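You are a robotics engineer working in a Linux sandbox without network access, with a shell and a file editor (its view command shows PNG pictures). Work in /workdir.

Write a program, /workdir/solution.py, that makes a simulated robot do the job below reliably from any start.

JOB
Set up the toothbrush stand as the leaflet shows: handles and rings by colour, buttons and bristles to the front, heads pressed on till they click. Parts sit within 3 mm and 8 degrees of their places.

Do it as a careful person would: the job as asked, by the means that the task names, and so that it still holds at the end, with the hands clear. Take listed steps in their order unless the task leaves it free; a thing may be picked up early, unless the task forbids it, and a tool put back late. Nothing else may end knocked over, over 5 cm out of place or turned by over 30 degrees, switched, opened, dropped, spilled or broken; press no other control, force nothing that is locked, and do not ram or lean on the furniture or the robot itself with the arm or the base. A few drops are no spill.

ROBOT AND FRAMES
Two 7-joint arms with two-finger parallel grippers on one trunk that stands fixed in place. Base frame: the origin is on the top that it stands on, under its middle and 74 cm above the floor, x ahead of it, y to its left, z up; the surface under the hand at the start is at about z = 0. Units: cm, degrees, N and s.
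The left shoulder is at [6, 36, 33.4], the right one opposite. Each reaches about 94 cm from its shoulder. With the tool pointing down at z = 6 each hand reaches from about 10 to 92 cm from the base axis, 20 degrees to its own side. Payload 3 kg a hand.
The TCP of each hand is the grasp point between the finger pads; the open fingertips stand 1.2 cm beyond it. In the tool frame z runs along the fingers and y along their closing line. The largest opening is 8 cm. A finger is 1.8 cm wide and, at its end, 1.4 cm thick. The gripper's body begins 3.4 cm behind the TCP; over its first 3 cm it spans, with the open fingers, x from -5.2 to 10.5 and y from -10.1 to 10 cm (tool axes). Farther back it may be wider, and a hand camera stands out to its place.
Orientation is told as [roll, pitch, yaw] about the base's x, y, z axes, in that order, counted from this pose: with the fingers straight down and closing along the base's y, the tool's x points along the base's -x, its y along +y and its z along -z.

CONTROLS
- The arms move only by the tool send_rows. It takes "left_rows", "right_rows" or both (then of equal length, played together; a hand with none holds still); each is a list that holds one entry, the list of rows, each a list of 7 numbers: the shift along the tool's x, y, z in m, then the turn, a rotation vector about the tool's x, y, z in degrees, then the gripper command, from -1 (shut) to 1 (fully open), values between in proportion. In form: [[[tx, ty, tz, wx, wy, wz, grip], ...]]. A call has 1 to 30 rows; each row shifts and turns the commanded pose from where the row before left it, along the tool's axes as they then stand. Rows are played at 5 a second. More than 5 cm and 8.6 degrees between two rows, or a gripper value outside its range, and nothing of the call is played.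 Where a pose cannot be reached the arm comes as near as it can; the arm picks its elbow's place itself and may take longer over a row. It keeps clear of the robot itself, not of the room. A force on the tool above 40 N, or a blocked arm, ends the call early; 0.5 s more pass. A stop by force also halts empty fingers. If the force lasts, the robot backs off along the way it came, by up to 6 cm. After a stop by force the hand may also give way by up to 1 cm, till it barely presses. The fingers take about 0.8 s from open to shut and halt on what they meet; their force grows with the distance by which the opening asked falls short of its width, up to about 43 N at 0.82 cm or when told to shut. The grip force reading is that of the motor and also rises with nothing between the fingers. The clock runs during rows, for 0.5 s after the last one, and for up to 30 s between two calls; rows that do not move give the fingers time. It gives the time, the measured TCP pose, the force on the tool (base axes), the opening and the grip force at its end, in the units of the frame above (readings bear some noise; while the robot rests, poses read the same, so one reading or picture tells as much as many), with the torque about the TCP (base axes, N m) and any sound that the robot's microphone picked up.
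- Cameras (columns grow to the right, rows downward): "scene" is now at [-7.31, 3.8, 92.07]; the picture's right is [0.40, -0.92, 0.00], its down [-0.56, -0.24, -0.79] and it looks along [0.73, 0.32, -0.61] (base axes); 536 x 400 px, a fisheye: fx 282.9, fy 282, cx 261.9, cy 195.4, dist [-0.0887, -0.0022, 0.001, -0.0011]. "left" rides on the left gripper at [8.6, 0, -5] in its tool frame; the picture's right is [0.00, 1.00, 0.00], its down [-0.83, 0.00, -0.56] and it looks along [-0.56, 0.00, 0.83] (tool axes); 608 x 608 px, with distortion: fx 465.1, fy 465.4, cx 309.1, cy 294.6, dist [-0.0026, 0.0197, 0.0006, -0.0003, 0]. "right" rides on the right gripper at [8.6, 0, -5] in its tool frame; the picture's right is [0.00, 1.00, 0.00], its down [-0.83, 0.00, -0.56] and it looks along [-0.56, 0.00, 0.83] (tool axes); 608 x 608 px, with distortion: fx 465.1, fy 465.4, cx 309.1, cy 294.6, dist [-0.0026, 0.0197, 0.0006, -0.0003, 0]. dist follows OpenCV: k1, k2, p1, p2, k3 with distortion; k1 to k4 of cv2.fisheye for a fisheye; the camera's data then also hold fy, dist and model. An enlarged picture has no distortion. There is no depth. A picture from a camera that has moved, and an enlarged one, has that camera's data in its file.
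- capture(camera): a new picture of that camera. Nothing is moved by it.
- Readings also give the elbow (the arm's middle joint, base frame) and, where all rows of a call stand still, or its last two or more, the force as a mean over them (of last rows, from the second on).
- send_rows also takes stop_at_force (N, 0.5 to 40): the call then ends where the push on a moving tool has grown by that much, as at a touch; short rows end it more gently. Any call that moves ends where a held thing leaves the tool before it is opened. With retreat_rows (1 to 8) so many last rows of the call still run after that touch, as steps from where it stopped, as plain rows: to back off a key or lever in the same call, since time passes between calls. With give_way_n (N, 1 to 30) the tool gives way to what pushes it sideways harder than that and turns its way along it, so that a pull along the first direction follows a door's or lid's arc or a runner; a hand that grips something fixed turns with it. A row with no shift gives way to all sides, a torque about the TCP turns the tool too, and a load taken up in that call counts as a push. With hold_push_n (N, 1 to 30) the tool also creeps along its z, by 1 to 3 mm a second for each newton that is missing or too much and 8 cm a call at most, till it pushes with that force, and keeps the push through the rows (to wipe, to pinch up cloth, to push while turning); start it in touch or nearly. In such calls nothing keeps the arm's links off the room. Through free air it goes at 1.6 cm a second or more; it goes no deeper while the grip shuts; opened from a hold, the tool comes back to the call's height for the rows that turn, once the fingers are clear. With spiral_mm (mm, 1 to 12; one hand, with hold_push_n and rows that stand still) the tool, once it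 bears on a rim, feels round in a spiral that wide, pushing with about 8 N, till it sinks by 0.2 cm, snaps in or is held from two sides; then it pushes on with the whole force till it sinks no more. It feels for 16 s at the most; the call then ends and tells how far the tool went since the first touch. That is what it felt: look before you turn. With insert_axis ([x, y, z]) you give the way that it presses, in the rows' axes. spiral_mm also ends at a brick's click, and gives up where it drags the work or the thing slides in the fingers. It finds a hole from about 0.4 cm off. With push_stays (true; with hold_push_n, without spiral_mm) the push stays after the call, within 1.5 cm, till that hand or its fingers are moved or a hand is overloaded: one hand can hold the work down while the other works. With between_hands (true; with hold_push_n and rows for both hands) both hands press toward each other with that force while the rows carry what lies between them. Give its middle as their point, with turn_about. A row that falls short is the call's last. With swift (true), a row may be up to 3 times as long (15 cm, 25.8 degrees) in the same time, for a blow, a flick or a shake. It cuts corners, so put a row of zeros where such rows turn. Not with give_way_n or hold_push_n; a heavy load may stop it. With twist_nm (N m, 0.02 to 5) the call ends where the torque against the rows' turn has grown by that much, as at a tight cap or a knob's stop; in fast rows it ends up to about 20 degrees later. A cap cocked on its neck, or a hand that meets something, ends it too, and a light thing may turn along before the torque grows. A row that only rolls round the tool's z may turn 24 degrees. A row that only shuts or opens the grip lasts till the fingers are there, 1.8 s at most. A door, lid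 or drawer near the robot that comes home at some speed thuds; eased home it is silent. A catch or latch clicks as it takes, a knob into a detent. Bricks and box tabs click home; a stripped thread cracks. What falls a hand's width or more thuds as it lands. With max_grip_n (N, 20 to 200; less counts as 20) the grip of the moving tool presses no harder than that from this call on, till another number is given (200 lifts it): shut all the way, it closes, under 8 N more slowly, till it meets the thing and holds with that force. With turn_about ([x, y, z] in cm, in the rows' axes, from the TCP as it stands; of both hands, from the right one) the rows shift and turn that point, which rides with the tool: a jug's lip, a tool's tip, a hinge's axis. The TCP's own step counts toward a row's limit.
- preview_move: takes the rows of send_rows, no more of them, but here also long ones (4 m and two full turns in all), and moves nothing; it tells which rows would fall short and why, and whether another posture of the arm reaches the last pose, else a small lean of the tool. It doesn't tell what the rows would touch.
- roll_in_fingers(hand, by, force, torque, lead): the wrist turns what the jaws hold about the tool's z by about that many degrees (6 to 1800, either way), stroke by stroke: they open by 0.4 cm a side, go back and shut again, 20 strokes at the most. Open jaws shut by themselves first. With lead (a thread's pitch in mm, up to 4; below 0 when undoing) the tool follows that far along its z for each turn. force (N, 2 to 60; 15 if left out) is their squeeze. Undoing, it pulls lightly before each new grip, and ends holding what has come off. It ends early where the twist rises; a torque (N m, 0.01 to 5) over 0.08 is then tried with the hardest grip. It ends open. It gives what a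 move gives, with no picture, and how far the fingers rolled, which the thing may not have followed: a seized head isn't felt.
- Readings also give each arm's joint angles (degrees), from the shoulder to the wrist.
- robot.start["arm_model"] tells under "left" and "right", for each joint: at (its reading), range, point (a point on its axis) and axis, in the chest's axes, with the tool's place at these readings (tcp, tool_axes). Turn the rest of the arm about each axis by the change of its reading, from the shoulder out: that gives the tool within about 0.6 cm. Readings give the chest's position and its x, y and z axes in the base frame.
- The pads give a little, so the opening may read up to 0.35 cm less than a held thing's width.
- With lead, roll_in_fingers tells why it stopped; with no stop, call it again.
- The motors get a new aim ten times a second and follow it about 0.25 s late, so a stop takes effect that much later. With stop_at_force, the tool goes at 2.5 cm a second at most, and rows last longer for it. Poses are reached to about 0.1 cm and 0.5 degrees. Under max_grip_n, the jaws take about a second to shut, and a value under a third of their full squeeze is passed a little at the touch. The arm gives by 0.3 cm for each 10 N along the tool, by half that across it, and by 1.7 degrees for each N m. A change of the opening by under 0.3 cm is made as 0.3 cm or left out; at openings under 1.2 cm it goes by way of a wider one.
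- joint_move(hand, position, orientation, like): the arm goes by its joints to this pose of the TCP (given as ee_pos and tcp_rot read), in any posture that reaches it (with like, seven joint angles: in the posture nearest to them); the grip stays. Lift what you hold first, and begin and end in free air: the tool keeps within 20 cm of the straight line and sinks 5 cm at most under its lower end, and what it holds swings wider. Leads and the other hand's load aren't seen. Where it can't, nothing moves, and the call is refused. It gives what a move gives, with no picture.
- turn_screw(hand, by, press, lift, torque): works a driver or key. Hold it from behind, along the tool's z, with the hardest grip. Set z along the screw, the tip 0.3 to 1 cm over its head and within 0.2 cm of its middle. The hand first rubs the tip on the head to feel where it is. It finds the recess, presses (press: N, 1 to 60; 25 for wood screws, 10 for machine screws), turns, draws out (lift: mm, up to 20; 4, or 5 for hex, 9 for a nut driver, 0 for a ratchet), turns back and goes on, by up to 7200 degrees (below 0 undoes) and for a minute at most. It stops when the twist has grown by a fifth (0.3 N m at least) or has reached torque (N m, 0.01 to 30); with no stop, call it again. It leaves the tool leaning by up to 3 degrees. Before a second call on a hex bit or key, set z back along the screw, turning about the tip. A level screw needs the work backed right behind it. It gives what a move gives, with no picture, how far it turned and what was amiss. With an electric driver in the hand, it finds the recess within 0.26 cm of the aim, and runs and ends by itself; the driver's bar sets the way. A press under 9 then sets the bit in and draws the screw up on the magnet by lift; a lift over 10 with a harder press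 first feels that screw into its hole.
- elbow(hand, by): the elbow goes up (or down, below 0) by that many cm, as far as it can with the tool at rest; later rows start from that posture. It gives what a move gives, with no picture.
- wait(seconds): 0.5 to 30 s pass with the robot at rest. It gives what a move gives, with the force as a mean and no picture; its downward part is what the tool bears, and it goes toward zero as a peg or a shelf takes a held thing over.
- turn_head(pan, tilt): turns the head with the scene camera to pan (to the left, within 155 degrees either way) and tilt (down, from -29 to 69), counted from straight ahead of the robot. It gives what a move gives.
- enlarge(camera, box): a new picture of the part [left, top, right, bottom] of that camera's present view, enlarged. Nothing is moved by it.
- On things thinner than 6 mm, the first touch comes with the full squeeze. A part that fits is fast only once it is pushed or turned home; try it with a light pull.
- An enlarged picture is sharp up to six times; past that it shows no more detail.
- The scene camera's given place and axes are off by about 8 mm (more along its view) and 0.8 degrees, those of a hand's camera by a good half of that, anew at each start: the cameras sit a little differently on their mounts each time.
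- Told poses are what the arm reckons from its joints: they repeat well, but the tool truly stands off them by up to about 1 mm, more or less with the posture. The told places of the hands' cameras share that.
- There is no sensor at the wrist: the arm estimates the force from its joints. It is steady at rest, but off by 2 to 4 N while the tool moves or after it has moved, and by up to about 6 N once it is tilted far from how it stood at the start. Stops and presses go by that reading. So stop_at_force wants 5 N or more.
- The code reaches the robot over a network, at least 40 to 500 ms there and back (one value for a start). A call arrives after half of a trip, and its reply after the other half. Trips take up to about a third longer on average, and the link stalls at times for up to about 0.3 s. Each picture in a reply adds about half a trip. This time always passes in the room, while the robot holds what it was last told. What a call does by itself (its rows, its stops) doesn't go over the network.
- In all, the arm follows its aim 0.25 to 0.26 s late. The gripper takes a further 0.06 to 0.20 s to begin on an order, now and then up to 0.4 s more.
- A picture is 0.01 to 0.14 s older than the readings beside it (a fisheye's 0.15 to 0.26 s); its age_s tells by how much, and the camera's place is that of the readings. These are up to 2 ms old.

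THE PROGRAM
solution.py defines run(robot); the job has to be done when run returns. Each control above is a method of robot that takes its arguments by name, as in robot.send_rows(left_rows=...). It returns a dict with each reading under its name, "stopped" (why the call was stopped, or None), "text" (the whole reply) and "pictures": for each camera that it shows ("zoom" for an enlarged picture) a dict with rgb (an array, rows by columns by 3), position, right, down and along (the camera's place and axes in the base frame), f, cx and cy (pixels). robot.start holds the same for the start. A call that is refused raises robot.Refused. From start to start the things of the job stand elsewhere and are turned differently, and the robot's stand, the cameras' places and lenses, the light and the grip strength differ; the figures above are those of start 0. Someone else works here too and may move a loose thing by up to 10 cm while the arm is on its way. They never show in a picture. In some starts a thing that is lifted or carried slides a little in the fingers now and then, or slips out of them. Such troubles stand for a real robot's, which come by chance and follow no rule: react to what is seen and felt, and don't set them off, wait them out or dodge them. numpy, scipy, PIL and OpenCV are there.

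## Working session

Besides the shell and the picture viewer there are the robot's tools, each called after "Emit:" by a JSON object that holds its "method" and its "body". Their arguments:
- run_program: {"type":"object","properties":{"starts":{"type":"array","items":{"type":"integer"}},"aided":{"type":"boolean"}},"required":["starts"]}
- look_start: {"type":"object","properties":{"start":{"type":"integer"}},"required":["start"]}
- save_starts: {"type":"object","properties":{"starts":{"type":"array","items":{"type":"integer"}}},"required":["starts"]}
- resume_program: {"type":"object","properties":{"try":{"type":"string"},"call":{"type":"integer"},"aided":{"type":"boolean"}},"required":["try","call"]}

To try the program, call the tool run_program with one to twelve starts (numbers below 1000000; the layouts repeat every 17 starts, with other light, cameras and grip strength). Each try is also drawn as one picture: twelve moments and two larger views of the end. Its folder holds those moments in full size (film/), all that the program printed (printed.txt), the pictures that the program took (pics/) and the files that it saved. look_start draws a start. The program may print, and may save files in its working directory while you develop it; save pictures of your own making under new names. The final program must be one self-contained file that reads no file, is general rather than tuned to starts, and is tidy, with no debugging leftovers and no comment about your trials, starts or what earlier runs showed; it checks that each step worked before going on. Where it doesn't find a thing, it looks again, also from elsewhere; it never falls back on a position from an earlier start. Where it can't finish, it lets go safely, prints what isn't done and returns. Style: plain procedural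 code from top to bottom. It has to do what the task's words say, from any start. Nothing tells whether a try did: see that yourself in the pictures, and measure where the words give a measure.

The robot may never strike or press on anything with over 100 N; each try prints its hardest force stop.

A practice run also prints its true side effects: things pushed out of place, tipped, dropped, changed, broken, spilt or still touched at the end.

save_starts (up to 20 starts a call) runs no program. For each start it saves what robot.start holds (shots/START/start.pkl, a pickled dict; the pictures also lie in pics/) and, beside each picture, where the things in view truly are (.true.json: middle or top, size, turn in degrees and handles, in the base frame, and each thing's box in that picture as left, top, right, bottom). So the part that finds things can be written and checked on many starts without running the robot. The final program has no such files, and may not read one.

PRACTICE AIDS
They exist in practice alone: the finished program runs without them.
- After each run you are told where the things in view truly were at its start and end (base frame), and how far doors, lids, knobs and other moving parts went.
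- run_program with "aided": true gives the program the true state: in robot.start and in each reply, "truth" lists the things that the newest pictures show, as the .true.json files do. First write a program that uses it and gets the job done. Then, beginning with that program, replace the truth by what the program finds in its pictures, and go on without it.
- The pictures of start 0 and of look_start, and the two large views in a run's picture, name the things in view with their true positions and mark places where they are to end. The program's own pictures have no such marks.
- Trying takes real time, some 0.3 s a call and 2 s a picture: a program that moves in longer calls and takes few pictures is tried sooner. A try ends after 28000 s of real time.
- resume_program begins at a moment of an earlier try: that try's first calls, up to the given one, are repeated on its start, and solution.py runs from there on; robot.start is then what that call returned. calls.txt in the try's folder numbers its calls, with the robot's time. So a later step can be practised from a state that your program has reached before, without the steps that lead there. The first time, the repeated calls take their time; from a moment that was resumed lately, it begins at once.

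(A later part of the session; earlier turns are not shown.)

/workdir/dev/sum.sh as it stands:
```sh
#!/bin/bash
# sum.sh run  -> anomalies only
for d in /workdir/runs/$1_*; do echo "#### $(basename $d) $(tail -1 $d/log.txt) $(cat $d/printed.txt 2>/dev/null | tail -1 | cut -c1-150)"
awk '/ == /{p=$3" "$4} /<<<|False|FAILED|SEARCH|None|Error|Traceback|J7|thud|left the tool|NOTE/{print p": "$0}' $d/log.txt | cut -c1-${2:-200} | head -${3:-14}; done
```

Emit:
{"method": "run_program", "body": {"starts": [300,301,302,303,304,305,307,309,311,313,315,316], "aided": true}}

```text
start 300: the program ran to its end; ended at 748 s after 481 calls; force stops 0; side effects: none; picture: runs/021_start300/film.png
truly, at the start (base frame, cm): toothbrush handle middle [41.6, -25.5, 8.4], turned 90.0 degrees; marker ring middle [60.1, -18.0, 1.3], turned 90.0 degrees; travel cover middle [52.6, 23.0, 5.9], turned 90.0 degrees; toothbrush handle middle [41.6, -18.5, 8.4], turned 90.0 degrees; marker ring middle [60.1, -31.0, 1.3], turned 90.0 degrees; travel cover middle [52.6, 29.8, 5.9], turned 90.0 degrees; toothbrush handle middle [41.6, -32.5, 8.4], turned 90.0 degrees; marker ring middle [60.1, -24.5, 1.3], turned 90.0 degrees; travel cover middle [52.6, 36.6, 5.9], turned 90.0 degrees; rinsing cup middle [41.6, 24.0, 5.2], turned 90.0 degrees; rinsing cup middle [41.6, 35.0, 5.2], turned 90.0 degrees; toothpaste pump middle [61.6, 35.0, 7.7], turned 90.0 degrees; sand timer middle [60.6, 17.0, 5.2], turned 90.0 degrees; dental pick pot middle [60.6, 8.0, 4.1], turned 90.0 degrees; floss case middle [60.6, -3.0, 3.2], turned 90.0 degrees; brush head middle [51.7, -31.0, 4.4], turned 90.0 degrees
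truly, at the end (base frame, cm): toothbrush handle middle [48.8, -9.0, 9.8], turned 91.0 degrees; marker ring middle [48.7, -9.0, 15.1], turned 94.0 degrees; travel cover middle [48.7, 3.0, 18.5], turned 105.0 degrees; toothbrush handle middle [48.7, -3.0, 9.8], turned 91.0 degrees; marker ring middle [48.7, -3.0, 15.1], turned 135.0 degrees; travel cover middle [48.9, -9.0, 18.5], turned 60.0 degrees; toothbrush handle middle [48.8, 3.0, 9.8], turned 91.0 degrees; marker ring middle [48.8, 3.0, 15.1], turned 106.0 degrees; travel cover middle [48.6, -3.0, 18.5], turned 90.0 degrees; rinsing cup middle [42.6, -8.5, 6.6], turned 90.0 degrees; rinsing cup middle [42.6, -1.0, 6.6], turned 90.0 degrees; toothpaste pump middle [42.5, 6.1, 9.1], turned 90.0 degrees; sand timer middle [48.7, 8.4, 6.6], turned 119.0 degrees; dental pick pot middle [48.7, 13.5, 5.5], turned 90.0 degrees; floss case middle [42.5, 12.7, 4.6], turned 90.0 degrees; brush head middle [48.9, -9.0, 19.0], turned 88.0 degrees
The stand is set up.

start 301: the program ran to its end; ended at 743 s after 490 calls; force stops 0; side effects: none; picture: runs/021_start301/film.png
truly, at the start (base frame, cm): toothbrush handle middle [41.6, -25.5, 8.4], turned 90.0 degrees; marker ring middle [60.1, -18.0, 1.3], turned 90.0 degrees; travel cover middle [52.6, 23.0, 5.9], turned 90.0 degrees; toothbrush handle middle [41.6, -18.5, 8.4], turned 90.0 degrees; marker ring middle [60.1, -31.0, 1.3], turned 90.0 degrees; travel cover middle [52.6, 29.8, 5.9], turned 90.0 degrees; toothbrush handle middle [41.6, -32.5, 8.4], turned 90.0 degrees; marker ring middle [60.1, -24.5, 1.3], turned 90.0 degrees; travel cover middle [52.6, 36.6, 5.9], turned 90.0 degrees; rinsing cup middle [41.6, 24.0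, 5.2], turned 90.0 degrees; rinsing cup middle [41.6, 35.0, 5.2], turned 90.0 degrees; toothpaste pump middle [61.6, 35.0, 7.7], turned 90.0 degrees; sand timer middle [60.6, 17.0, 5.2], turned 90.0 degrees; dental pick pot middle [60.6, 8.0, 4.1], turned 90.0 degrees; floss case middle [60.6, -3.0, 3.2], turned 90.0 degrees; brush head middle [51.7, -31.0, 4.4], turned 90.0 degrees
truly, at the end (base frame, cm): toothbrush handle middle [48.7, -9.0, 9.8], turned 91.0 degrees; marker ring middle [48.7, -9.1, 15.1], turned 93.0 degrees; travel cover middle [48.6, 3.1, 18.5], turned 105.0 degrees; toothbrush handle middle [48.7, -3.0, 9.8], turned 92.0 degrees; marker ring middle [48.7, -3.0, 15.1], turned 136.0 degrees; travel cover middle [48.7, -2.9, 18.5], turned 105.0 degrees; toothbrush handle middle [48.7, 3.0, 9.8], turned 92.0 degrees; marker ring middle [48.6, 3.1, 15.1], turned 109.0 degrees; travel cover middle [48.8, -9.0, 18.5], turned 45.0 degrees; rinsing cup middle [42.5, -8.5, 6.6], turned 89.0 degrees; rinsing cup middle [42.5, -0.9, 6.6], turned 90.0 degrees; toothpaste pump middle [42.4, 6.2, 9.1], turned 90.0 degrees; sand timer middle [48.7, 8.4, 6.6], turned 120.0 degrees; dental pick pot middle [48.8, 13.5, 5.5], turned 90.0 degrees; floss case middle [42.6, 12.9, 4.6], turned 90.0 degrees; brush head middle [48.8, -9.0, 19.0], turned 89.0 degrees
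The stand is set up.

start 302: the program ran to its end; ended at 944 s after 635 calls; force stops 0; side effects: none; picture: runs/021_start302/film.png
truly, at the start (base frame, cm): toothbrush handle middle [41.6, -25.5, 8.4], turned 90.0 degrees; marker ring middle [60.1, -18.0, 1.3], turned 90.0 degrees; travel cover middle [52.6, 23.0, 5.9], turned 90.0 degrees; toothbrush handle middle [41.6, -18.5, 8.4], turned 90.0 degrees; marker ring middle [60.1, -31.0, 1.3], turned 90.0 degrees; travel cover middle [52.6, 29.8, 5.9], turned 90.0 degrees; toothbrush handle middle [41.6, -32.5, 8.4], turned 90.0 degrees; marker ring middle [60.1, -24.5, 1.3], turned 90.0 degrees; travel cover middle [52.6, 36.6, 5.9], turned 90.0 degrees; rinsing cup middle [41.6, 24.0, 5.2], turned 90.0 degrees; rinsing cup middle [41.6, 35.0, 5.2], turned 90.0 degrees; toothpaste pump middle [61.6, 35.0, 7.7], turned 90.0 degrees; sand timer middle [60.6, 17.0, 5.2], turned 90.0 degrees; dental pick pot middle [60.6, 8.0, 4.1], turned 90.0 degrees; floss case middle [60.6, -3.0, 3.2], turned 90.0 degrees; brush head middle [51.7, -31.0, 4.4], turned 90.0 degrees
truly, at the end (base frame, cm): toothbrush handle middle [48.7, -9.0, 9.8], turned 91.0 degrees; marker ring middle [48.7, -9.0, 15.1], turned 91.0 degrees; travel cover middle [48.7, 3.1, 18.5], turned 105.0 degrees; toothbrush handle middle [48.7, -3.0, 9.8], turned 92.0 degrees; marker ring middle [48.7, -3.0, 15.1], turned 135.0 degrees; travel cover middle [48.7, -3.0, 18.5], turned 104.0 degrees; toothbrush handle middle [48.8, 3.0, 9.8], turned 91.0 degrees; marker ring middle [48.8, 3.0, 15.1], turned 112.0 degrees; travel cover middle [48.8, -9.1, 18.5], turned 45.0 degrees; rinsing cup middle [42.6, -8.5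, 6.6], turned 90.0 degrees; rinsing cup middle [42.5, -0.9, 6.6], turned 90.0 degrees; toothpaste pump middle [42.4, 6.3, 9.1], turned 48.0 degrees; sand timer middle [48.7, 8.4, 6.6], turned 120.0 degrees; dental pick pot middle [48.7, 13.5, 5.5], turned 90.0 degrees; floss case middle [42.4, 13.2, 5.1], turned 90.0 degrees; brush head middle [48.8, -9.0, 19.0], turned 83.0 degrees
The stand is set up.

start 303: the program ran to its end; ended at 971 s after 497 calls; force stops 0; side effects: none; picture: runs/021_start303/film.png
truly, at the start (base frame, cm): toothbrush handle middle [18.5, -12.1, 8.4], turned 45.0 degrees; travel cover middle [60.5, 14.4, 5.9], turned 45.0 degrees; toothbrush handle middle [23.4, -7.1, 8.4], turned 45.0 degrees; travel cover middle [65.3, 19.2, 5.9], turned 45.0 degrees; toothbrush handle middle [13.5, -17.0, 8.4], turned 45.0 degrees; travel cover middle [70.1, 24.0, 5.9], turned 45.0 degrees; rinsing cup middle [53.5, 22.9, 5.2], turned 45.0 degrees; rinsing cup middle [61.2, 30.7, 5.2], turned 45.0 degrees; toothpaste pump middle [75.4, 16.5, 7.7], turned 45.0 degrees; sand timer middle [61.9, 4.5, 5.2], turned 45.0 degrees; dental pick pot middle [55.6, -1.8, 4.1], turned 45.0 degrees; floss case middle [47.8, -9.6, 3.2], turned 45.0 degrees; toothbrush stand middle [41.1, 4.2, 2.8], turned 45.0 degrees; toothbrush board middle [45.0, 0.3, 1.3], turned 45.0 degrees; toothbrush leaflet middle [28.8, 31.4, 13.3], turned 53.0 degrees; teal t-shirt middle [77.2, 41.1, 3.2], its own corners (two of the hem, then the upper outer ends) [[82.5, 47.0, 0.1], [78.0, 41.3, 0.1], [66.8, 44.6, 0.1], [86.5, 39.6, 0.1]], the middle of its top edge [69.7, 36.8, 0.5], 21% lying open
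truly, at the end (base frame, cm): toothbrush handle middle [35.2, -5.5, 9.8], turned 44.0 degrees; marker ring middle [35.1, -5.5, 15.1], turned 45.0 degrees; travel cover middle [43.6, 3.0, 18.5], turned 15.0 degrees; toothbrush handle middle [39.4, -1.2, 9.8], turned 44.0 degrees; marker ring middle [39.3, -1.1, 15.1], turned 74.0 degrees; travel cover middle [39.3, -1.2, 18.5], turned 15.0 degrees; toothbrush handle middle [43.7, 3.0, 9.8], turned 41.0 degrees; marker ring middle [43.6, 3.0, 15.1], turned 73.0 degrees; travel cover middle [35.2, -5.4, 18.5], turned 0.0 degrees; rinsing cup middle [31.1, -0.7, 6.6], turned 15.0 degrees; rinsing cup middle [36.3, 4.6, 6.6], turned 45.0 degrees; toothpaste pump middle [41.5, 9.6, 9.1], turned 45.0 degrees; sand timer middle [47.5, 6.8, 6.6], turned -75.0 degrees; dental pick pot middle [51.0, 10.5, 5.5], turned 45.0 degrees; floss case middle [46.2, 14.3, 4.6], turned 45.0 degrees; brush head middle [35.2, -5.5, 19.0], turned 46.0 degrees
The stand is set up.

start 304: the program ran to its end; ended at 939 s after 523 calls; force stops 0; side effects: none; picture: runs/021_start304/film.png
truly, at the start (base frame, cm): toothbrush handle middle [18.5, -12.1, 8.4], turned 45.0 degrees; marker ring middle [36.8, -19.9, 1.3], turned 45.0 degrees; travel cover middle [60.5, 14.4, 5.9], turned 45.0 degrees; toothbrush handle middle [23.4, -7.1, 8.4], turned 45.0 degrees; travel cover middle [65.3, 19.2, 5.9], turned 45.0 degrees; toothbrush handle middle [13.5, -17.0, 8.4], turned 45.0 degrees; travel cover middle [70.2, 24.0, 5.9], turned 45.0 degrees; rinsing cup middle [53.5, 22.9, 5.2], turned 45.0 degrees; rinsing cup middle [61.2, 30.7, 5.2], turned 45.0 degrees; toothpaste pump middle [75.4, 16.5, 7.7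], turned 45.0 degrees; sand timer middle [61.9, 4.5, 5.2], turned 45.0 degrees; dental pick pot middle [55.6, -1.9, 4.1], turned 45.0 degrees; floss case middle [47.8, -9.6, 3.2], turned 45.0 degrees; toothbrush stand middle [41.1, 4.2, 2.8], turned 45.0 degrees; toothbrush board middle [45.0, 0.3, 1.3], turned 45.0 degrees; toothbrush leaflet middle [29.5, 30.5, 13.3], turned 48.0 degrees
truly, at the end (base frame, cm): toothbrush handle middle [35.2, -5.5, 9.8], turned 44.0 degrees; marker ring middle [35.2, -5.4, 15.1], turned 45.0 degrees; travel cover middle [43.6, 3.0, 18.5], turned 15.0 degrees; toothbrush handle middle [39.4, -1.2, 9.8], turned 44.0 degrees; marker ring middle [39.4, -1.2, 15.1], turned 74.0 degrees; travel cover middle [39.4, -1.2, 18.5], turned 14.0 degrees; toothbrush handle middle [43.7, 3.0, 9.8], turned 45.0 degrees; marker ring middle [43.6, 2.9, 15.1], turned 75.0 degrees; travel cover middle [35.2, -5.5, 18.5], turned 0.0 degrees; rinsing cup middle [31.1, -0.7, 6.6], turned 15.0 degrees; rinsing cup middle [36.4, 4.5, 6.6], turned 45.0 degrees; toothpaste pump middle [41.4, 9.7, 9.1], turned 45.0 degrees; sand timer middle [47.5, 6.8, 6.6], turned 105.0 degrees; dental pick pot middle [51.0, 10.5, 5.5], turned 45.0 degrees; floss case middle [46.2, 14.3, 4.6], turned 45.0 degrees; brush head middle [35.2, -5.5, 19.0], turned 45.0 degrees
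The stand is set up.

start 305: the program ran to its end; ended at 1132 s after 611 calls; force stops 0; side effects: none; picture: runs/021_start305/film.png
truly, at the start (base frame, cm): toothbrush handle middle [18.5, -12.1, 8.4], turned 45.0 degrees; travel cover middle [60.5, 14.4, 5.9], turned 45.0 degrees; toothbrush handle middle [23.4, -7.1, 8.4], turned 45.0 degrees; travel cover middle [65.3, 19.2, 5.9], turned 45.0 degrees; toothbrush handle middle [13.5, -17.0, 8.4], turned 45.0 degrees; travel cover middle [70.2, 24.0, 5.9], turned 45.0 degrees; rinsing cup middle [53.5, 22.9, 5.2], turned 45.0 degrees; rinsing cup middle [61.2, 30.7, 5.2], turned 45.0 degrees; toothpaste pump middle [75.4, 16.5, 7.7], turned 45.0 degrees; sand timer middle [61.9, 4.5, 5.2], turned 45.0 degrees; dental pick pot middle [55.6, -1.9, 4.1], turned 45.0 degrees; floss case middle [47.8, -9.6, 3.2], turned 45.0 degrees; brush head middle [21.7, -23.1, 4.4], turned 45.0 degrees; brush head middle [26.3, -18.5, 4.4], turned 45.0 degrees; brush head middle [30.9, -13.9, 4.4], turned 45.0 degrees; toothbrush stand middle [41.1, 4.2, 2.8], turned 45.0 degrees
truly, at the end (base frame, cm): toothbrush handle middle [35.1, -5.5, 9.8], turned 44.0 degrees; marker ring middle [35.2, -5.4, 15.1], turned 43.0 degrees; travel cover middle [39.4, -1.2, 18.5], turned -114.0 degrees; toothbrush handle middle [39.4, -1.2, 9.8], turned 43.0 degrees; marker ring middle [39.3, -1.2, 15.1], turned 69.0 degrees; travel cover middle [43.6, 3.0, 18.5], turned 15.0 degrees; toothbrush handle middle [43.7, 3.0, 9.8], turned 43.0 degrees; marker ring middle [43.7, 2.9, 15.1], turned 75.0 degrees; travel cover middle [35.1, -5.5, 18.5], turned 0.0 degrees; rinsing cup middle [31.1, -0.8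, 6.6], turned 15.0 degrees; rinsing cup middle [36.4, 4.6, 6.6], turned 0.0 degrees; toothpaste pump middle [41.5, 9.7, 9.1], turned 45.0 degrees; sand timer middle [47.4, 6.8, 6.6], turned -75.0 degrees; dental pick pot middle [51.0, 10.4, 5.5], turned 45.0 degrees; floss case middle [46.2, 14.4, 4.6], turned 45.0 degrees; brush head middle [35.2, -5.5, 19.0], turned 45.0 degrees
The stand is set up.

start 307: the program ran to its end; ended at 794 s after 485 calls; force stops 0; side effects: none; picture: runs/021_start307/film.png
truly, at the start (base frame, cm): toothbrush handle middle [41.6, -25.5, 8.4], turned 90.0 degrees; marker ring middle [60.1, -18.0, 1.3], turned 90.0 degrees; travel cover middle [52.6, 23.0, 5.9], turned 90.0 degrees; toothbrush handle middle [41.6, -18.5, 8.4], turned 90.0 degrees; marker ring middle [60.1, -31.0, 1.3], turned 90.0 degrees; travel cover middle [52.6, 29.8, 5.9], turned 90.0 degrees; toothbrush handle middle [41.6, -32.5, 8.4], turned 90.0 degrees; marker ring middle [60.1, -24.5, 1.3], turned 90.0 degrees; travel cover middle [52.6, 36.6, 5.9], turned 90.0 degrees; rinsing cup middle [41.6, 24.0, 5.2], turned 90.0 degrees; rinsing cup middle [41.6, 35.0, 5.2], turned 90.0 degrees; toothpaste pump middle [61.6, 35.0, 7.7], turned 90.0 degrees; sand timer middle [60.6, 17.0, 5.2], turned 90.0 degrees; dental pick pot middle [60.6, 8.0, 4.1], turned 90.0 degrees; floss case middle [60.6, -3.0, 3.2], turned 90.0 degrees; brush head middle [51.7, -31.0, 4.4], turned 90.0 degrees
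truly, at the end (base frame, cm): toothbrush handle middle [48.7, -9.0, 9.8], turned 91.0 degrees; marker ring middle [48.7, -8.9, 15.1], turned 91.0 degrees; travel cover middle [48.7, 3.0, 18.5], turned 104.0 degrees; toothbrush handle middle [48.7, -2.9, 9.8], turned 92.0 degrees; marker ring middle [48.7, -3.0, 15.1], turned 135.0 degrees; travel cover middle [48.7, -2.9, 18.5], turned 104.0 degrees; toothbrush handle middle [48.8, 3.0, 9.8], turned 90.0 degrees; marker ring middle [48.8, 3.0, 15.1], turned 106.0 degrees; travel cover middle [48.8, -9.0, 18.5], turned 45.0 degrees; rinsing cup middle [42.5, -8.4, 6.6], turned 90.0 degrees; rinsing cup middle [42.5, -1.1, 6.6], turned 90.0 degrees; toothpaste pump middle [42.4, 6.2, 9.1], turned 90.0 degrees; sand timer middle [48.7, 8.5, 6.6], turned 120.0 degrees; dental pick pot middle [48.7, 13.6, 5.5], turned 90.0 degrees; floss case middle [42.5, 12.8, 4.6], turned 89.0 degrees; brush head middle [48.8, -2.9, 19.0], turned 89.0 degrees
The stand is set up.

start 309: the program ran to its end; ended at 968 s after 505 calls; force stops 0; side effects: none; picture: runs/021_start309/film.png
truly, at the start (base frame, cm): toothbrush handle middle [41.6, -25.5, 8.4], turned 90.0 degrees; marker ring middle [60.1, -18.0, 1.3], turned 90.0 degrees; travel cover middle [52.6, 23.0, 5.9], turned 90.0 degrees; toothbrush handle middle [41.6, -18.5, 8.4], turned 90.0 degrees; marker ring middle [60.1, -31.0, 1.3], turned 90.0 degrees; travel cover middle [52.6, 29.8, 5.9], turned 90.0 degrees; toothbrush handle middle [41.6, -32.5, 8.4], turned 90.0 degrees; marker ring middle [60.1, -24.5, 1.3], turned 90.0 degrees; travel cover middle [52.6, 36.6, 5.9], turned 90.0 degrees; rinsing cup middle [41.6, 24.0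, 5.2], turned 90.0 degrees; rinsing cup middle [41.6, 35.0, 5.2], turned 90.0 degrees; toothpaste pump middle [61.6, 35.0, 7.7], turned 90.0 degrees; sand timer middle [60.6, 17.0, 5.2], turned 90.0 degrees; dental pick pot middle [60.6, 8.0, 4.1], turned 90.0 degrees; floss case middle [60.6, -3.0, 3.2], turned 90.0 degrees; brush head middle [51.7, -31.0, 4.4], turned 90.0 degrees
truly, at the end (base frame, cm): toothbrush handle middle [48.7, -9.0, 9.8], turned 91.0 degrees; marker ring middle [48.7, -9.0, 15.1], turned 91.0 degrees; travel cover middle [48.7, -2.9, 18.5], turned 105.0 degrees; toothbrush handle middle [48.7, -3.0, 9.8], turned 93.0 degrees; marker ring middle [48.6, -3.0, 15.1], turned 135.0 degrees; travel cover middle [48.7, 3.0, 18.5], turned 104.0 degrees; toothbrush handle middle [48.8, 3.0, 9.8], turned 91.0 degrees; marker ring middle [48.8, 3.0, 15.1], turned 105.0 degrees; travel cover middle [48.8, -9.0, 18.5], turned 45.0 degrees; rinsing cup middle [42.5, -8.5, 6.6], turned 90.0 degrees; rinsing cup middle [42.5, -1.0, 6.6], turned 90.0 degrees; toothpaste pump middle [42.5, 6.1, 9.1], turned 90.0 degrees; sand timer middle [48.7, 8.4, 6.6], turned 120.0 degrees; dental pick pot middle [48.7, 13.6, 5.5], turned 90.0 degrees; floss case middle [42.5, 12.8, 4.6], turned -90.0 degrees; brush head middle [48.8, -3.0, 19.0], turned 87.0 degrees
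The stand is set up.

start 311: the program ran to its end; ended at 778 s after 482 calls; force stops 0; side effects: none; picture: runs/021_start311/film.png
truly, at the start (base frame, cm): toothbrush handle middle [41.6, -25.5, 8.4], turned 90.0 degrees; marker ring middle [60.1, -18.0, 1.3], turned 90.0 degrees; travel cover middle [52.6, 23.0, 5.9], turned 90.0 degrees; toothbrush handle middle [41.6, -18.5, 8.4], turned 90.0 degrees; marker ring middle [60.1, -31.0, 1.3], turned 90.0 degrees; travel cover middle [52.6, 29.8, 5.9], turned 90.0 degrees; toothbrush handle middle [41.6, -32.5, 8.4], turned 90.0 degrees; marker ring middle [60.1, -24.5, 1.3], turned 90.0 degrees; travel cover middle [52.6, 36.6, 5.9], turned 90.0 degrees; rinsing cup middle [41.6, 24.0, 5.2], turned 90.0 degrees; rinsing cup middle [41.6, 35.0, 5.2], turned 90.0 degrees; toothpaste pump middle [61.6, 35.0, 7.7], turned 90.0 degrees; sand timer middle [60.6, 17.0, 5.2], turned 90.0 degrees; dental pick pot middle [60.6, 8.0, 4.1], turned 90.0 degrees; floss case middle [60.6, -3.0, 3.2], turned 90.0 degrees; brush head middle [51.7, -31.0, 4.4], turned 90.0 degrees
truly, at the end (base frame, cm): toothbrush handle middle [48.8, -8.9, 9.8], turned 91.0 degrees; marker ring middle [48.8, -8.9, 15.1], turned 90.0 degrees; travel cover middle [48.7, 3.1, 18.5], turned 105.0 degrees; toothbrush handle middle [48.8, -3.0, 9.8], turned 91.0 degrees; marker ring middle [48.7, -3.0, 15.1], turned 134.0 degrees; travel cover middle [48.7, -3.0, 18.5], turned 105.0 degrees; toothbrush handle middle [48.7, 3.0, 9.8], turned 91.0 degrees; marker ring middle [48.8, 3.0, 15.1], turned 106.0 degrees; travel cover middle [48.7, -8.9, 18.5], turned 45.0 degrees; rinsing cup middle [42.5, -8.5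, 6.6], turned 90.0 degrees; rinsing cup middle [42.5, -1.0, 6.6], turned 90.0 degrees; toothpaste pump middle [42.4, 6.2, 9.1], turned 90.0 degrees; sand timer middle [48.7, 8.4, 6.6], turned 120.0 degrees; dental pick pot middle [48.7, 13.5, 5.5], turned 90.0 degrees; floss case middle [42.5, 12.8, 4.6], turned 91.0 degrees; brush head middle [48.9, -3.0, 19.0], turned 88.0 degrees
The stand is set up.

start 313: the program ran to its end; ended at 746 s after 491 calls; force stops 0; side effects: none; picture: runs/021_start313/film.png
truly, at the start (base frame, cm): toothbrush handle middle [41.6, -35.5, 8.4], turned 90.0 degrees; marker ring middle [60.1, -28.0, 1.3], turned 90.0 degrees; travel cover middle [52.6, 13.0, 5.9], turned 90.0 degrees; toothbrush handle middle [41.6, -28.5, 8.4], turned 90.0 degrees; marker ring middle [60.1, -41.0, 1.3], turned 90.0 degrees; travel cover middle [52.6, 19.8, 5.9], turned 90.0 degrees; toothbrush handle middle [41.6, -42.5, 8.4], turned 90.0 degrees; marker ring middle [60.1, -34.5, 1.3], turned 90.0 degrees; travel cover middle [52.6, 26.6, 5.9], turned 90.0 degrees; rinsing cup middle [41.6, 14.0, 5.2], turned 90.0 degrees; rinsing cup middle [41.6, 25.0, 5.2], turned 90.0 degrees; toothpaste pump middle [61.6, 25.0, 7.7], turned 90.0 degrees; sand timer middle [60.6, 7.0, 5.2], turned 90.0 degrees; dental pick pot middle [60.6, -2.0, 4.1], turned 90.0 degrees; floss case middle [60.6, -13.0, 3.2], turned 90.0 degrees; brush head middle [51.7, -41.0, 4.4], turned 90.0 degrees
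truly, at the end (base frame, cm): toothbrush handle middle [48.7, -19.0, 9.8], turned 91.0 degrees; marker ring middle [48.8, -19.0, 15.1], turned 90.0 degrees; travel cover middle [48.6, -12.9, 18.5], turned 105.0 degrees; toothbrush handle middle [48.7, -13.0, 9.8], turned 91.0 degrees; marker ring middle [48.7, -12.9, 15.1], turned 119.0 degrees; travel cover middle [48.8, -6.9, 18.5], turned 105.0 degrees; toothbrush handle middle [48.7, -7.0, 9.8], turned 91.0 degrees; marker ring middle [48.7, -7.0, 15.1], turned 91.0 degrees; travel cover middle [48.7, -19.0, 18.5], turned 61.0 degrees; rinsing cup middle [42.5, -18.4, 6.6], turned 105.0 degrees; rinsing cup middle [42.6, -10.9, 6.6], turned 105.0 degrees; toothpaste pump middle [42.5, -3.9, 9.1], turned 90.0 degrees; sand timer middle [48.8, -1.5, 6.6], turned 136.0 degrees; dental pick pot middle [48.7, 3.5, 5.5], turned 90.0 degrees; floss case middle [42.6, 2.8, 4.6], turned 90.0 degrees; brush head middle [48.8, -19.0, 19.0], turned 90.0 degrees
The stand is set up.

start 315: the program ran to its end; ended at 958 s after 510 calls; force stops 0; side effects: none; picture: runs/021_start315/film.png
truly, at the start (base frame, cm): toothbrush handle middle [41.6, -25.5, 8.4], turned 90.0 degrees; marker ring middle [60.1, -18.0, 1.3], turned 90.0 degrees; travel cover middle [52.6, 23.0, 5.9], turned 90.0 degrees; toothbrush handle middle [41.6, -18.5, 8.4], turned 90.0 degrees; marker ring middle [60.1, -31.0, 1.3], turned 90.0 degrees; travel cover middle [52.6, 29.8, 5.9], turned 90.0 degrees; toothbrush handle middle [41.6, -32.5, 8.4], turned 90.0 degrees; marker ring middle [60.1, -24.5, 1.3], turned 90.0 degrees; travel cover middle [52.6, 36.6, 5.9], turned 90.0 degrees; rinsing cup middle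 [41.6, 24.0, 5.2], turned 90.0 degrees; rinsing cup middle [41.6, 35.0, 5.2], turned 90.0 degrees; toothpaste pump middle [61.6, 35.0, 7.7], turned 90.0 degrees; sand timer middle [60.6, 17.0, 5.2], turned 90.0 degrees; dental pick pot middle [60.6, 8.0, 4.1], turned 90.0 degrees; floss case middle [60.6, -3.0, 3.2], turned 90.0 degrees; brush head middle [51.7, -31.0, 4.4], turned 90.0 degrees
truly, at the end (base frame, cm): toothbrush handle middle [48.7, -9.0, 9.8], turned 92.0 degrees; marker ring middle [48.7, -8.9, 15.1], turned 91.0 degrees; travel cover middle [48.7, -3.0, 18.5], turned 105.0 degrees; toothbrush handle middle [48.7, -3.0, 9.8], turned 92.0 degrees; marker ring middle [48.8, -3.0, 15.1], turned 135.0 degrees; travel cover middle [48.7, 3.0, 18.5], turned 105.0 degrees; toothbrush handle middle [48.7, 3.0, 9.8], turned 97.0 degrees; marker ring middle [48.7, 3.0, 15.1], turned 105.0 degrees; travel cover middle [48.8, -9.0, 18.5], turned 45.0 degrees; rinsing cup middle [42.6, -8.5, 6.6], turned 90.0 degrees; rinsing cup middle [42.6, -1.0, 6.6], turned 102.0 degrees; toothpaste pump middle [42.4, 6.2, 9.1], turned 90.0 degrees; sand timer middle [48.7, 8.4, 6.6], turned 119.0 degrees; dental pick pot middle [48.7, 13.5, 5.5], turned 90.0 degrees; floss case middle [42.6, 12.8, 4.6], turned 91.0 degrees; brush head middle [48.8, 3.0, 19.0], turned 88.0 degrees
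The stand is set up.

start 316: the program ran to its end; ended at 883 s after 519 calls; force stops 0; side effects: none; picture: runs/021_start316/film.png
truly, at the start (base frame, cm): toothbrush handle middle [41.6, -15.5, 8.4], turned 90.0 degrees; marker ring middle [60.1, -8.0, 1.3], turned 90.0 degrees; travel cover middle [52.6, 33.0, 5.9], turned 90.0 degrees; toothbrush handle middle [41.6, -8.5, 8.4], turned 90.0 degrees; marker ring middle [60.1, -21.0, 1.3], turned 90.0 degrees; travel cover middle [52.6, 39.8, 5.9], turned 90.0 degrees; toothbrush handle middle [41.6, -22.5, 8.4], turned 90.0 degrees; marker ring middle [60.1, -14.5, 1.3], turned 90.0 degrees; travel cover middle [52.6, 46.6, 5.9], turned 90.0 degrees; rinsing cup middle [41.6, 34.0, 5.2], turned 90.0 degrees; rinsing cup middle [41.6, 45.0, 5.2], turned 90.0 degrees; toothpaste pump middle [61.6, 45.0, 7.7], turned 90.0 degrees; sand timer middle [60.6, 27.0, 5.2], turned 90.0 degrees; dental pick pot middle [60.6, 18.0, 4.1], turned 90.0 degrees; floss case middle [60.6, 7.0, 3.2], turned 90.0 degrees; brush head middle [51.7, -21.0, 4.4], turned 90.0 degrees
truly, at the end (base frame, cm): toothbrush handle middle [48.7, 1.0, 9.8], turned 91.0 degrees; marker ring middle [48.7, 1.0, 15.1], turned 111.0 degrees; travel cover middle [48.7, 13.0, 18.5], turned 90.0 degrees; toothbrush handle middle [48.7, 7.1, 9.8], turned 91.0 degrees; marker ring middle [48.6, 7.0, 15.1], turned 119.0 degrees; travel cover middle [48.7, 7.1, 18.5], turned 90.0 degrees; toothbrush handle middle [48.7, 13.0, 9.8], turned 91.0 degrees; marker ring middle [48.8, 12.9, 15.1], turned 112.0 degrees; travel cover middle [48.8, 1.0, 18.5], turned 30.0 degrees; rinsing cup middle [42.5, 1.5, 6.6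], turned 75.0 degrees; rinsing cup middle [42.5, 9.1, 6.6], turned 90.0 degrees; toothpaste pump middle [42.5, 16.1, 9.1], turned 86.0 degrees; sand timer middle [48.7, 18.4, 6.6], turned 120.0 degrees; dental pick pot middle [48.6, 23.5, 5.5], turned 90.0 degrees; floss case middle [42.5, 22.8, 4.6], turned 90.0 degrees; brush head middle [48.8, 1.0, 19.0], turned 89.0 degrees
The stand is set up.
```

```bash
cd /workdir; dev/sum.sh 021 190 10
```

```text
#### 021_start300  748.2 end The stand is set up.
#### 021_start301  743.4 end The stand is set up.
#### 021_start302  944.1 end The stand is set up.
pump :  227.9   held#31 [0.03, -0.01, 0.01] [-0.8, 0.1, -0.0] 0.47 w 3.31  | T [-0.1, -0.1, -1.9] y88.0 l1 <<<
pump :  232.8   held#32 [0.07, -0.03, -0.01] [-0.6, 0.1, -0.0] 0.48 w 3.19  | T [-0.1, -0.1, -2.5] y87.0 l0 <<<
pump :  237.3   held#33 [0.06, -0.02, -0.07] [-0.7, 0.0, -0.0] 0.48 w 3.19  | T [-0.1, -0.1, -2.5] y87.0 l0 <<<
pump :  241.8   held#34 [0.03, -0.03, -0.12] [-0.6, -0.3, -0.0] 0.48 w 3.21  | T [-0.1, -0.1, -2.6] y87.0 l0 <<<
pump :  246.1   held#35 [0.09, -0.01, -0.12] [-0.7, -0.1, -0.0] 0.48 w 3.19  | T [-0.1, -0.0, -2.5] y87.0 l1 <<<
pump :  250.5   held#36 [0.11, -0.03, -0.14] [-0.4, -0.1, -0.0] 0.48 w 3.19  | T [-0.1, -0.0, -2.5] y87.0 l1 <<<
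pump :  254.9   held#37 [0.12, -0.01, -0.18] [-0.7, 0.1, -0.0] 0.48 w 3.19  | T [-0.1, -0.1, -2.7] y87.0 l1 <<<
pump :  259.3   held#38 [0.08, 0.01, -0.2] [-0.9, -0.2, -0.0] 0.48 w 3.19  | T [-0.1, -0.1, -2.7] y87.0 l0 <<<
pump :  267.6   held#39 [0.02, 0.02, 1.8] [-0.0, -42.2, 0.0] 0.56 w 3.19  | T [0.3, -0.1, -1.4] y105.0 l26 <<<
pump :  272.7   held#40 [0.03, 0.02, -0.0] [0.1, -0.0, 0.0] 0.55 w 3.19  | T [0.9, 0.5, -1.1] y101.0 l16 <<<
#### 021_start303  971.2 end The stand is set up.
#### 021_start304  938.5 end The stand is set up.
#### 021_start305 1131.8 end The stand is set up.
second cup:  186.0     mv l [36.36, 4.61, 14.18] err [19.09, 15.78, -2.95] F [0.7, 1.4, -0.2] w 0.16 [19, 17, -2, 134, 1, 30, -163] [] stopped in row 6 (left hand): the held thing left the t
second cup:  205.1   check#25 False [0.18, -0.2, -0.01] yaw 0.0 lean 0.4 0.06 | T [-5.5, -5.2, -0.0] y15.0 l0 <<<
second cup:  205.1   fallen? green cover 0 [64.81, 7.43, 2.43] y-0.4 l3.1 0.17 14s  | T [-1.0, 1.5, -5.0] y32.0 l90 <<<
second cup:  205.1   fallen? green cover 180 [64.8, 7.46, 2.44] y179.4 l3.1 0.17 15s  | T [-1.0, 1.5, -5.0] y32.0 l90 <<<
second cup:  205.1   fallen? green cover 25 [37.19, 31.15, 1.41] y-178.9 l27.1 0.47 25s  | T [25.8, -12.0, 0.0] y45.0 l0 <<<
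second cup:  205.1   SEARCH second cup [58.53, 18.89, 0.97] y-2.9 l0.0 151s
floss :  294.2   held#32 [0.02, -0.0, 0.48] [0.2, -0.7, -0.0] 0.27 w 4.1  | T [0.1, -0.0, -1.4] y45.0 l0 <<<
blue handle:  522.7   held#58 [0.05, 0.03, -0.06] [0.1, 0.4, 0.0] 0.49 w 2.11  | T [0.1, 0.1, -1.4] y42.0 l0 <<<
green cover:  868.9   look#91 [37.46, 31.0, 1.41] y-178.9 l26.7 0.06 | T [25.6, -11.9, 0.0] y45.0 l0 <<<
green cover:  868.9   pick False w 4.91
#### 021_start307  794.2 end The stand is set up.
green cover:  717.1   held#83 [0.14, 0.05, 0.48] [-0.3, -0.4, -0.0] 0.61 w 2.89  | T [-0.0, 0.0, 0.5] y105.0 l0 <<<
green cover:  718.8   held#84 [0.15, 0.09, 0.46] [-0.1, -0.8, -0.0] 0.56 w 2.89  | T [-0.0, -0.0, 0.5] y105.0 l1 <<<
#### 021_start309  967.8 end The stand is set up.
#### 021_start311  777.8 end The stand is set up.
#### 021_start313  745.8 end The stand is set up.
#### 021_start315  958.2 end The stand is set up.
second cup:  209.7   look#21 [42.1, 33.55, 0.93] y-0.0 l0.3 0.03 | T [-1.5, -5.3, 0.0] y88.0 l0 <<<
second cup:  209.7   pick False w 7.7
second cup:  228.9   check#24 False [0.0, 0.0, 0.0] yaw 0.0 lean 0.0 0.00 | T [0.0, -7.5, 0.0] y90.0 l0 <<<
second cup:  228.9   SEARCH second cup [40.75, 28.2, 0.95] y0.4 l0.2 16s
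#### 021_start316  883.2 end The stand is set up.
pump :  253.0     mv l [61.65, 45.07, 15.02] err [0.17, 0.11, 0.79] F [0.1, 1.3, 0.3] w 0.0 [2, 17, -11, 124, 5, 39, -163] [] stopped in row 6 (left hand): the held thing left the tool; the 
pump :  256.9   pick False w 5.55
pump AGAIN:  272.7   check#33 False [0.0, 0.0, 0.0] yaw 0.0 lean 0.0 0.00 | T [19.1, 28.7, -1.4] y86.0 l0 <<<
pump AGAIN:  272.7   SEARCH pump [61.64, 44.92, 0.84] y0.5 l0.1 15s
```

```bash
cd /workdir && awk '/== floss/{p=1} /== pot/{p=0} p' runs/021_start302/log.txt | cut -c1-230
```

```text
 179.4 == floss 
 179.4   plan ('left', 'side', 90, 'tilt', 0, 'at', [0.0, 0.0, 3.8], ('turn', 0)) 0.8s
 186.1   look#25 [60.59, -2.99, 0.96] y0.2 l0.0 0.74 | T [0.0, -0.0, -0.1] y90.0 l0
 190.6     mv l [60.59, -2.99, 4.76] err [-0.0, -0.03, 0.05] F [-0.1, 0.3, 0.0] w 3.57 [25, 45, 11, 97, -12, 40, -47] ['stop_at_force']  
 190.6   pre#26 [-0.01, 0.02, -0.02] 0.76
 194.2   pick True w 1.6
 198.2   held#27 [0.02, 0.0, 0.02] [-0.8, 0.0, 0.0] 0.36 w 1.6  | T [0.0, 0.0, -0.1] y90.0 l0
 198.2   seat [42.5, 12.83, 2.33] y-0.0 l0.0 
 201.9     mv l [42.5, 12.82, 6.1] err [-0.01, -0.04, 0.1] F [0.7, 0.5, 1.1] w 1.6 [17, 16, 13, 149, -11, 17, -49] ['stop_at_force']  
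 204.9   LOSE floss 0.36
 204.9   check#28 True [-0.08, 0.06, 0.01] yaw 0.1 lean 0.1 0.72 | T [0.1, -0.1, -0.0] y90.0 l0
 204.9 == pump 
 204.9   plan ('left', 'side', 30, 'tilt', 0, 'at', [0.0, 0.0, 10.9], ('turn', 0)) 2.6s
 214.3   look#29 [61.7, 35.04, 0.97] y-0.0 l0.1 0.83 | T [-0.1, -0.0, -0.1] y90.0 l0
 218.8     mv l [61.68, 35.03, 11.87] err [-0.0, -0.02, 0.0] F [0.6, 0.0, 0.7] w 5.6 [-4, 21, 5, 126, -3, 33, -147] ['stop_at_force']  
 218.8   pre#30 [0.0, 0.04, -0.0] 0.86
 222.5   pick True w 3.31
 227.9   held#31 [0.03, -0.01, 0.01] [-0.8, 0.1, -0.0] 0.47 w 3.31  | T [-0.1, -0.1, -1.9] y88.0 l1 <<<
 227.9   seat [42.55, 6.23, 2.31] y-0.0 l0.0 
 230.7     mv l [42.52, 6.2, 13.17] err [0.04, -0.01, 1.99] F [0.6, 1.8, 0.5] w 3.31 [16, 6, 23, 142, -4, 33, -108] ['stop_at_force'] stopped in row 4 (left hand): the force on the tool changed by as much as was asked; the c 
 232.8   held#32 [0.07, -0.03, -0.01] [-0.6, 0.1, -0.0] 0.48 w 3.19  | T [-0.1, -0.1, -2.5] y87.0 l0 <<<
 232.8   seat [42.54, 6.25, 2.31] y-0.0 l0.0 
 235.4     mv l [42.49, 6.2, 13.15] err [-0.03, -0.01, 2.49] F [-0.1, 0.0, -1.0] w 3.21 [16, 5, 23, 142, -4, 34, -108] ['stop_at_force'] stopped in row 3 (left hand): the force on the tool changed by as much as was asked; the c 
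 237.3   held#33 [0.06, -0.02, -0.07] [-0.7, 0.0, -0.0] 0.48 w 3.19  | T [-0.1, -0.1, -2.5] y87.0 l0 <<<
 237.3   seat [42.53, 6.25, 2.32] y-0.0 l0.0 
 239.8     mv l [42.67, 6.3, 13.1] err [0.04, -0.07, 2.55] F [0.5, 0.6, -0.5] w 3.21 [16, 5, 23, 142, -4, 34, -108] ['stop_at_force'] stopped in row 2 (left hand): the force on the tool changed by as much as was asked; the c 
 241.8   held#34 [0.03, -0.03, -0.12] [-0.6, -0.3, -0.0] 0.48 w 3.21  | T [-0.1, -0.1, -2.6] y87.0 l0 <<<
 241.8   seat [42.54, 6.25, 2.33] y-0.0 l0.0 
 244.2     mv l [42.36, 6.11, 13.06] err [-0.04, 0.05, 2.59] F [2.3, 1.7, 0.6] w 3.21 [16, 5, 23, 143, -4, 33, -108] ['stop_at_force'] stopped in row 2 (left hand): the force on the tool changed by as much as was asked; the c 
 246.1   held#35 [0.09, -0.01, -0.12] [-0.7, -0.1, -0.0] 0.48 w 3.19  | T [-0.1, -0.0, -2.5] y87.0 l1 <<<
 246.1   seat [42.55, 6.23, 2.32] y0.0 l0.0 
 248.6     mv l [42.58, 6.01, 13.05] err [0.05, 0.04, 2.6] F [0.6, 1.9, 0.4] w 3.21 [16, 5, 23, 142, -5, 34, -107] ['stop_at_force'] stopped in row 3 (left hand): the force on the tool changed by as much as was asked; the c 
 250.5   held#36 [0.11, -0.03, -0.14] [-0.4, -0.1, -0.0] 0.48 w 3.19  | T [-0.1, -0.0, -2.5] y87.0 l1 <<<
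 250.5   seat [42.56, 6.25, 2.34] y-0.0 l0.0 
 253.0     mv l [42.38, 6.34, 13.05] err [-0.02, -0.09, 2.6] F [0.7, 0.6, 0.4] w 3.19 [16, 5, 23, 143, -4, 33, -108] ['stop_at_force'] stopped in row 2 (left hand): the force on the tool changed by as much as was asked; the c 
 254.9   held#37 [0.12, -0.01, -0.18] [-0.7, 0.1, -0.0] 0.48 w 3.19  | T [-0.1, -0.1, -2.7] y87.0 l1 <<<
 254.9   seat [42.55, 6.25, 2.34] y-0.0 l0.0 
 257.4     mv l [42.8, 6.38, 13.01] err [-0.07, -0.0, 2.65] F [-0.5, 0.4, 1.5] w 3.19 [15, 5, 23, 142, -4, 34, -108] ['stop_at_force'] stopped in row 2 (left hand): the force on the tool changed by as much as was asked; the c 
 259.3   held#38 [0.08, 0.01, -0.2] [-0.9, -0.2, -0.0] 0.48 w 3.19  | T [-0.1, -0.1, -2.7] y87.0 l0 <<<
 259.3   seat [42.53, 6.21, 2.35] y0.0 l0.0 
 261.8     mv l [42.11, 5.98, 13.0] err [0.07, 0.03, 2.7] F [1.5, 1.2, 1.5] w 3.19 [16, 5, 23, 142, -4, 34, -107] ['stop_at_force'] stopped in row 2 (left hand): the force on the tool changed by as much as was asked; the c 
 262.7   SET DOWN pump
 267.6   held#39 [0.02, 0.02, 1.8] [-0.0, -42.2, 0.0] 0.56 w 3.19  | T [0.3, -0.1, -1.4] y105.0 l26 <<<
 272.7   held#40 [0.03, 0.02, -0.0] [0.1, -0.0, 0.0] 0.55 w 3.19  | T [0.9, 0.5, -1.1] y101.0 l16 <<<
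 275.2     mv l [41.13, 25.08, 12.06] err [-0.01, -0.01, 2.07] F [0.4, 1.2, 0.9] w 3.19 [-36, -14, 65, 162, -70, 30, -42] ['stop_at_force'] stopped in row 8 (left hand): the force on the tool changed by as much as was asked; the c
 277.9 == pump AGAIN
 287.5   STRAIGHTEN left [-24.0, -22.0, 54.0, 165.0, -56.0, 28.0, -55.0] -> [12.0, -35.0, 4.0, 142.0, 2.0, 73.0, -48.0]
 287.5   plan ('left', 'side', 0, 'tilt', 0, 'at', [0.0, 0.0, 10.9], ('turn', 0)) 2.6s
 293.4   look#41 [42.96, 25.52, 0.92] y14.8 l0.5 0.07 | T [-5.2, -3.8, -5.0] y127.0 l90 <<<
 293.4   LOSE pump 0.07
 293.4   pick False w 5.6
 293.4 == pump AGAIN
 307.6   recheck #44 3 views
 307.6   check#44 False [-0.07, -0.03, 0.0] yaw -0.0 lean 0.1 -0.01 | T [-4.6, 15.5, -6.4] y127.0 l90 <<<
 307.6   fallen? pump 0 [33.74, 18.93, -0.04] y2.7 l0.3 0.01 4s  | T [4.1, 2.7, -4.1] y127.0 l90 <<<
 307.6   fallen? pump 90 [43.35, 25.87, 2.71] y-63.3 l90.2 0.78 23s  | T [-0.1, -0.1, 0.0] y127.0 l90
 307.6   SEARCH pump [43.35, 25.87, 2.71] y-63.3 l90.2 29s
 307.6 == pump AGAIN
 307.6   plan ('left', 'side', -14, 'tilt', 82, 'at', [0.65, 0.01, 3.0], ('spot', '[55.35, 4.21, 2.68] y-156.1 l90.0')) 28.8s
 346.0   look#45 [43.42, 25.91, 2.79] y-50.1 l89.9 0.81 | T [-0.2, -0.1, -0.1] y127.0 l90
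 349.8     mv l [41.02, 24.11, 3.45] err [-0.08, -0.05, -0.02] F [0.4, 0.9, 2.0] w 5.6 [5, 17, 14, 151, -44, 28, -85] ['stop_at_force']  
 349.8   pre#46 [0.02, -0.03, -0.01] 0.82
 353.0   pick True w 3.53
 353.0   SET DOWN pump
 358.7   held#47 [0.03, -0.18, 0.06] [0.6, -0.1, -0.0] 0.59 w 3.53  | T [0.2, -0.1, -0.1] y-154.0 l90
 361.9     mv l [56.58, 1.43, 2.57] err [-0.06, -0.05, 1.3] F [-1.5, 0.9, -1.3] w 3.51 [24, 40, 12, 106, -18, 42, -18] ['stop_at_force'] stopped in row 12 (left hand): the force on the tool changed by as much as was asked; the  
 364.7 == pump AGAIN
 364.7   plan ('left', 'side', -14, 'tilt', 60, 'at', [-0.0, 0.0, 10.9], ('spot', '[62.1, -6.01, 0.86] y127.1 l0.0')) 2.6s
 372.3   look#48 [55.06, 4.15, 2.92] y-155.6 l90.0 0.85 | T [0.0, -0.2, -0.2] y-155.0 l90
 376.3     mv l [59.59, -5.77, 2.93] err [0.04, -0.04, -0.03] F [-1.1, 0.9, 2.5] w 5.6 [37, 69, 8, 52, -19, 88, -18] ['stop_at_force']  
 376.3   pre#49 [0.01, -0.01, -0.04] 0.86
 379.8   pick True w 3.53
 379.8   SET DOWN pump
 385.0   held#50 [-0.06, -0.01, 0.11] [-0.5, -0.4, 0.0] 0.78 w 3.53  | T [0.1, 0.0, 0.0] y175.0 l0
 388.9     mv l [62.06, -5.89, 10.96] err [-0.0, -0.11, 0.84] F [3.0, 0.5, -1.4] w 3.53 [-20, 68, 56, 116, -17, -18, -53] ['stop_at_force'] stopped in row 16 (left hand): the force on the tool changed by as much as was asked; the 
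 392.1 == pump AGAIN
 401.3   STRAIGHTEN left [-22.0, 60.0, 59.0, 119.0, -15.0, -15.0, -50.0] -> [34.0, 29.0, 4.0, 68.0, -2.0, 84.0, -44.0]
 401.3   plan ('left', 'side', 0, 'tilt', 0, 'at', [0.0, 0.0, 10.9], ('turn', 0)) 2.4s
 405.6   look#51 [62.07, -6.06, 0.97] y127.1 l0.1 0.84 | T [0.0, -0.1, -0.1] y174.0 l0
 410.0     mv l [62.06, -6.07, 11.87] err [0.05, 0.0, -0.07] F [1.8, 0.7, 1.0] w 5.64 [36, 41, 1, 90, -1, 48, -16] ['stop_at_force']  
 410.0   pre#52 [-0.02, -0.03, 0.02] 0.86
 413.6   pick True w 3.55
 419.8   held#53 [0.08, -0.02, 0.0] [0.6, 0.2, 0.0] 0.78 w 3.55  | T [-0.1, -0.1, -0.0] y47.0 l0
 419.8   seat [42.53, 6.25, 2.32] y-0.0 l0.0 
 423.6     mv l [42.45, 6.23, 13.18] err [-0.02, 0.03, 0.03] F [0.5, 0.0, 0.5] w 3.55 [21, 8, 18, 143, -4, 29, -138] ['stop_at_force']  
 426.7   LOSE pump 0.78
 426.7   check#54 True [0.02, 0.04, 0.02] yaw -0.0 lean 0.1 0.77 | T [-0.1, -0.1, -0.0] y48.0 l0
```

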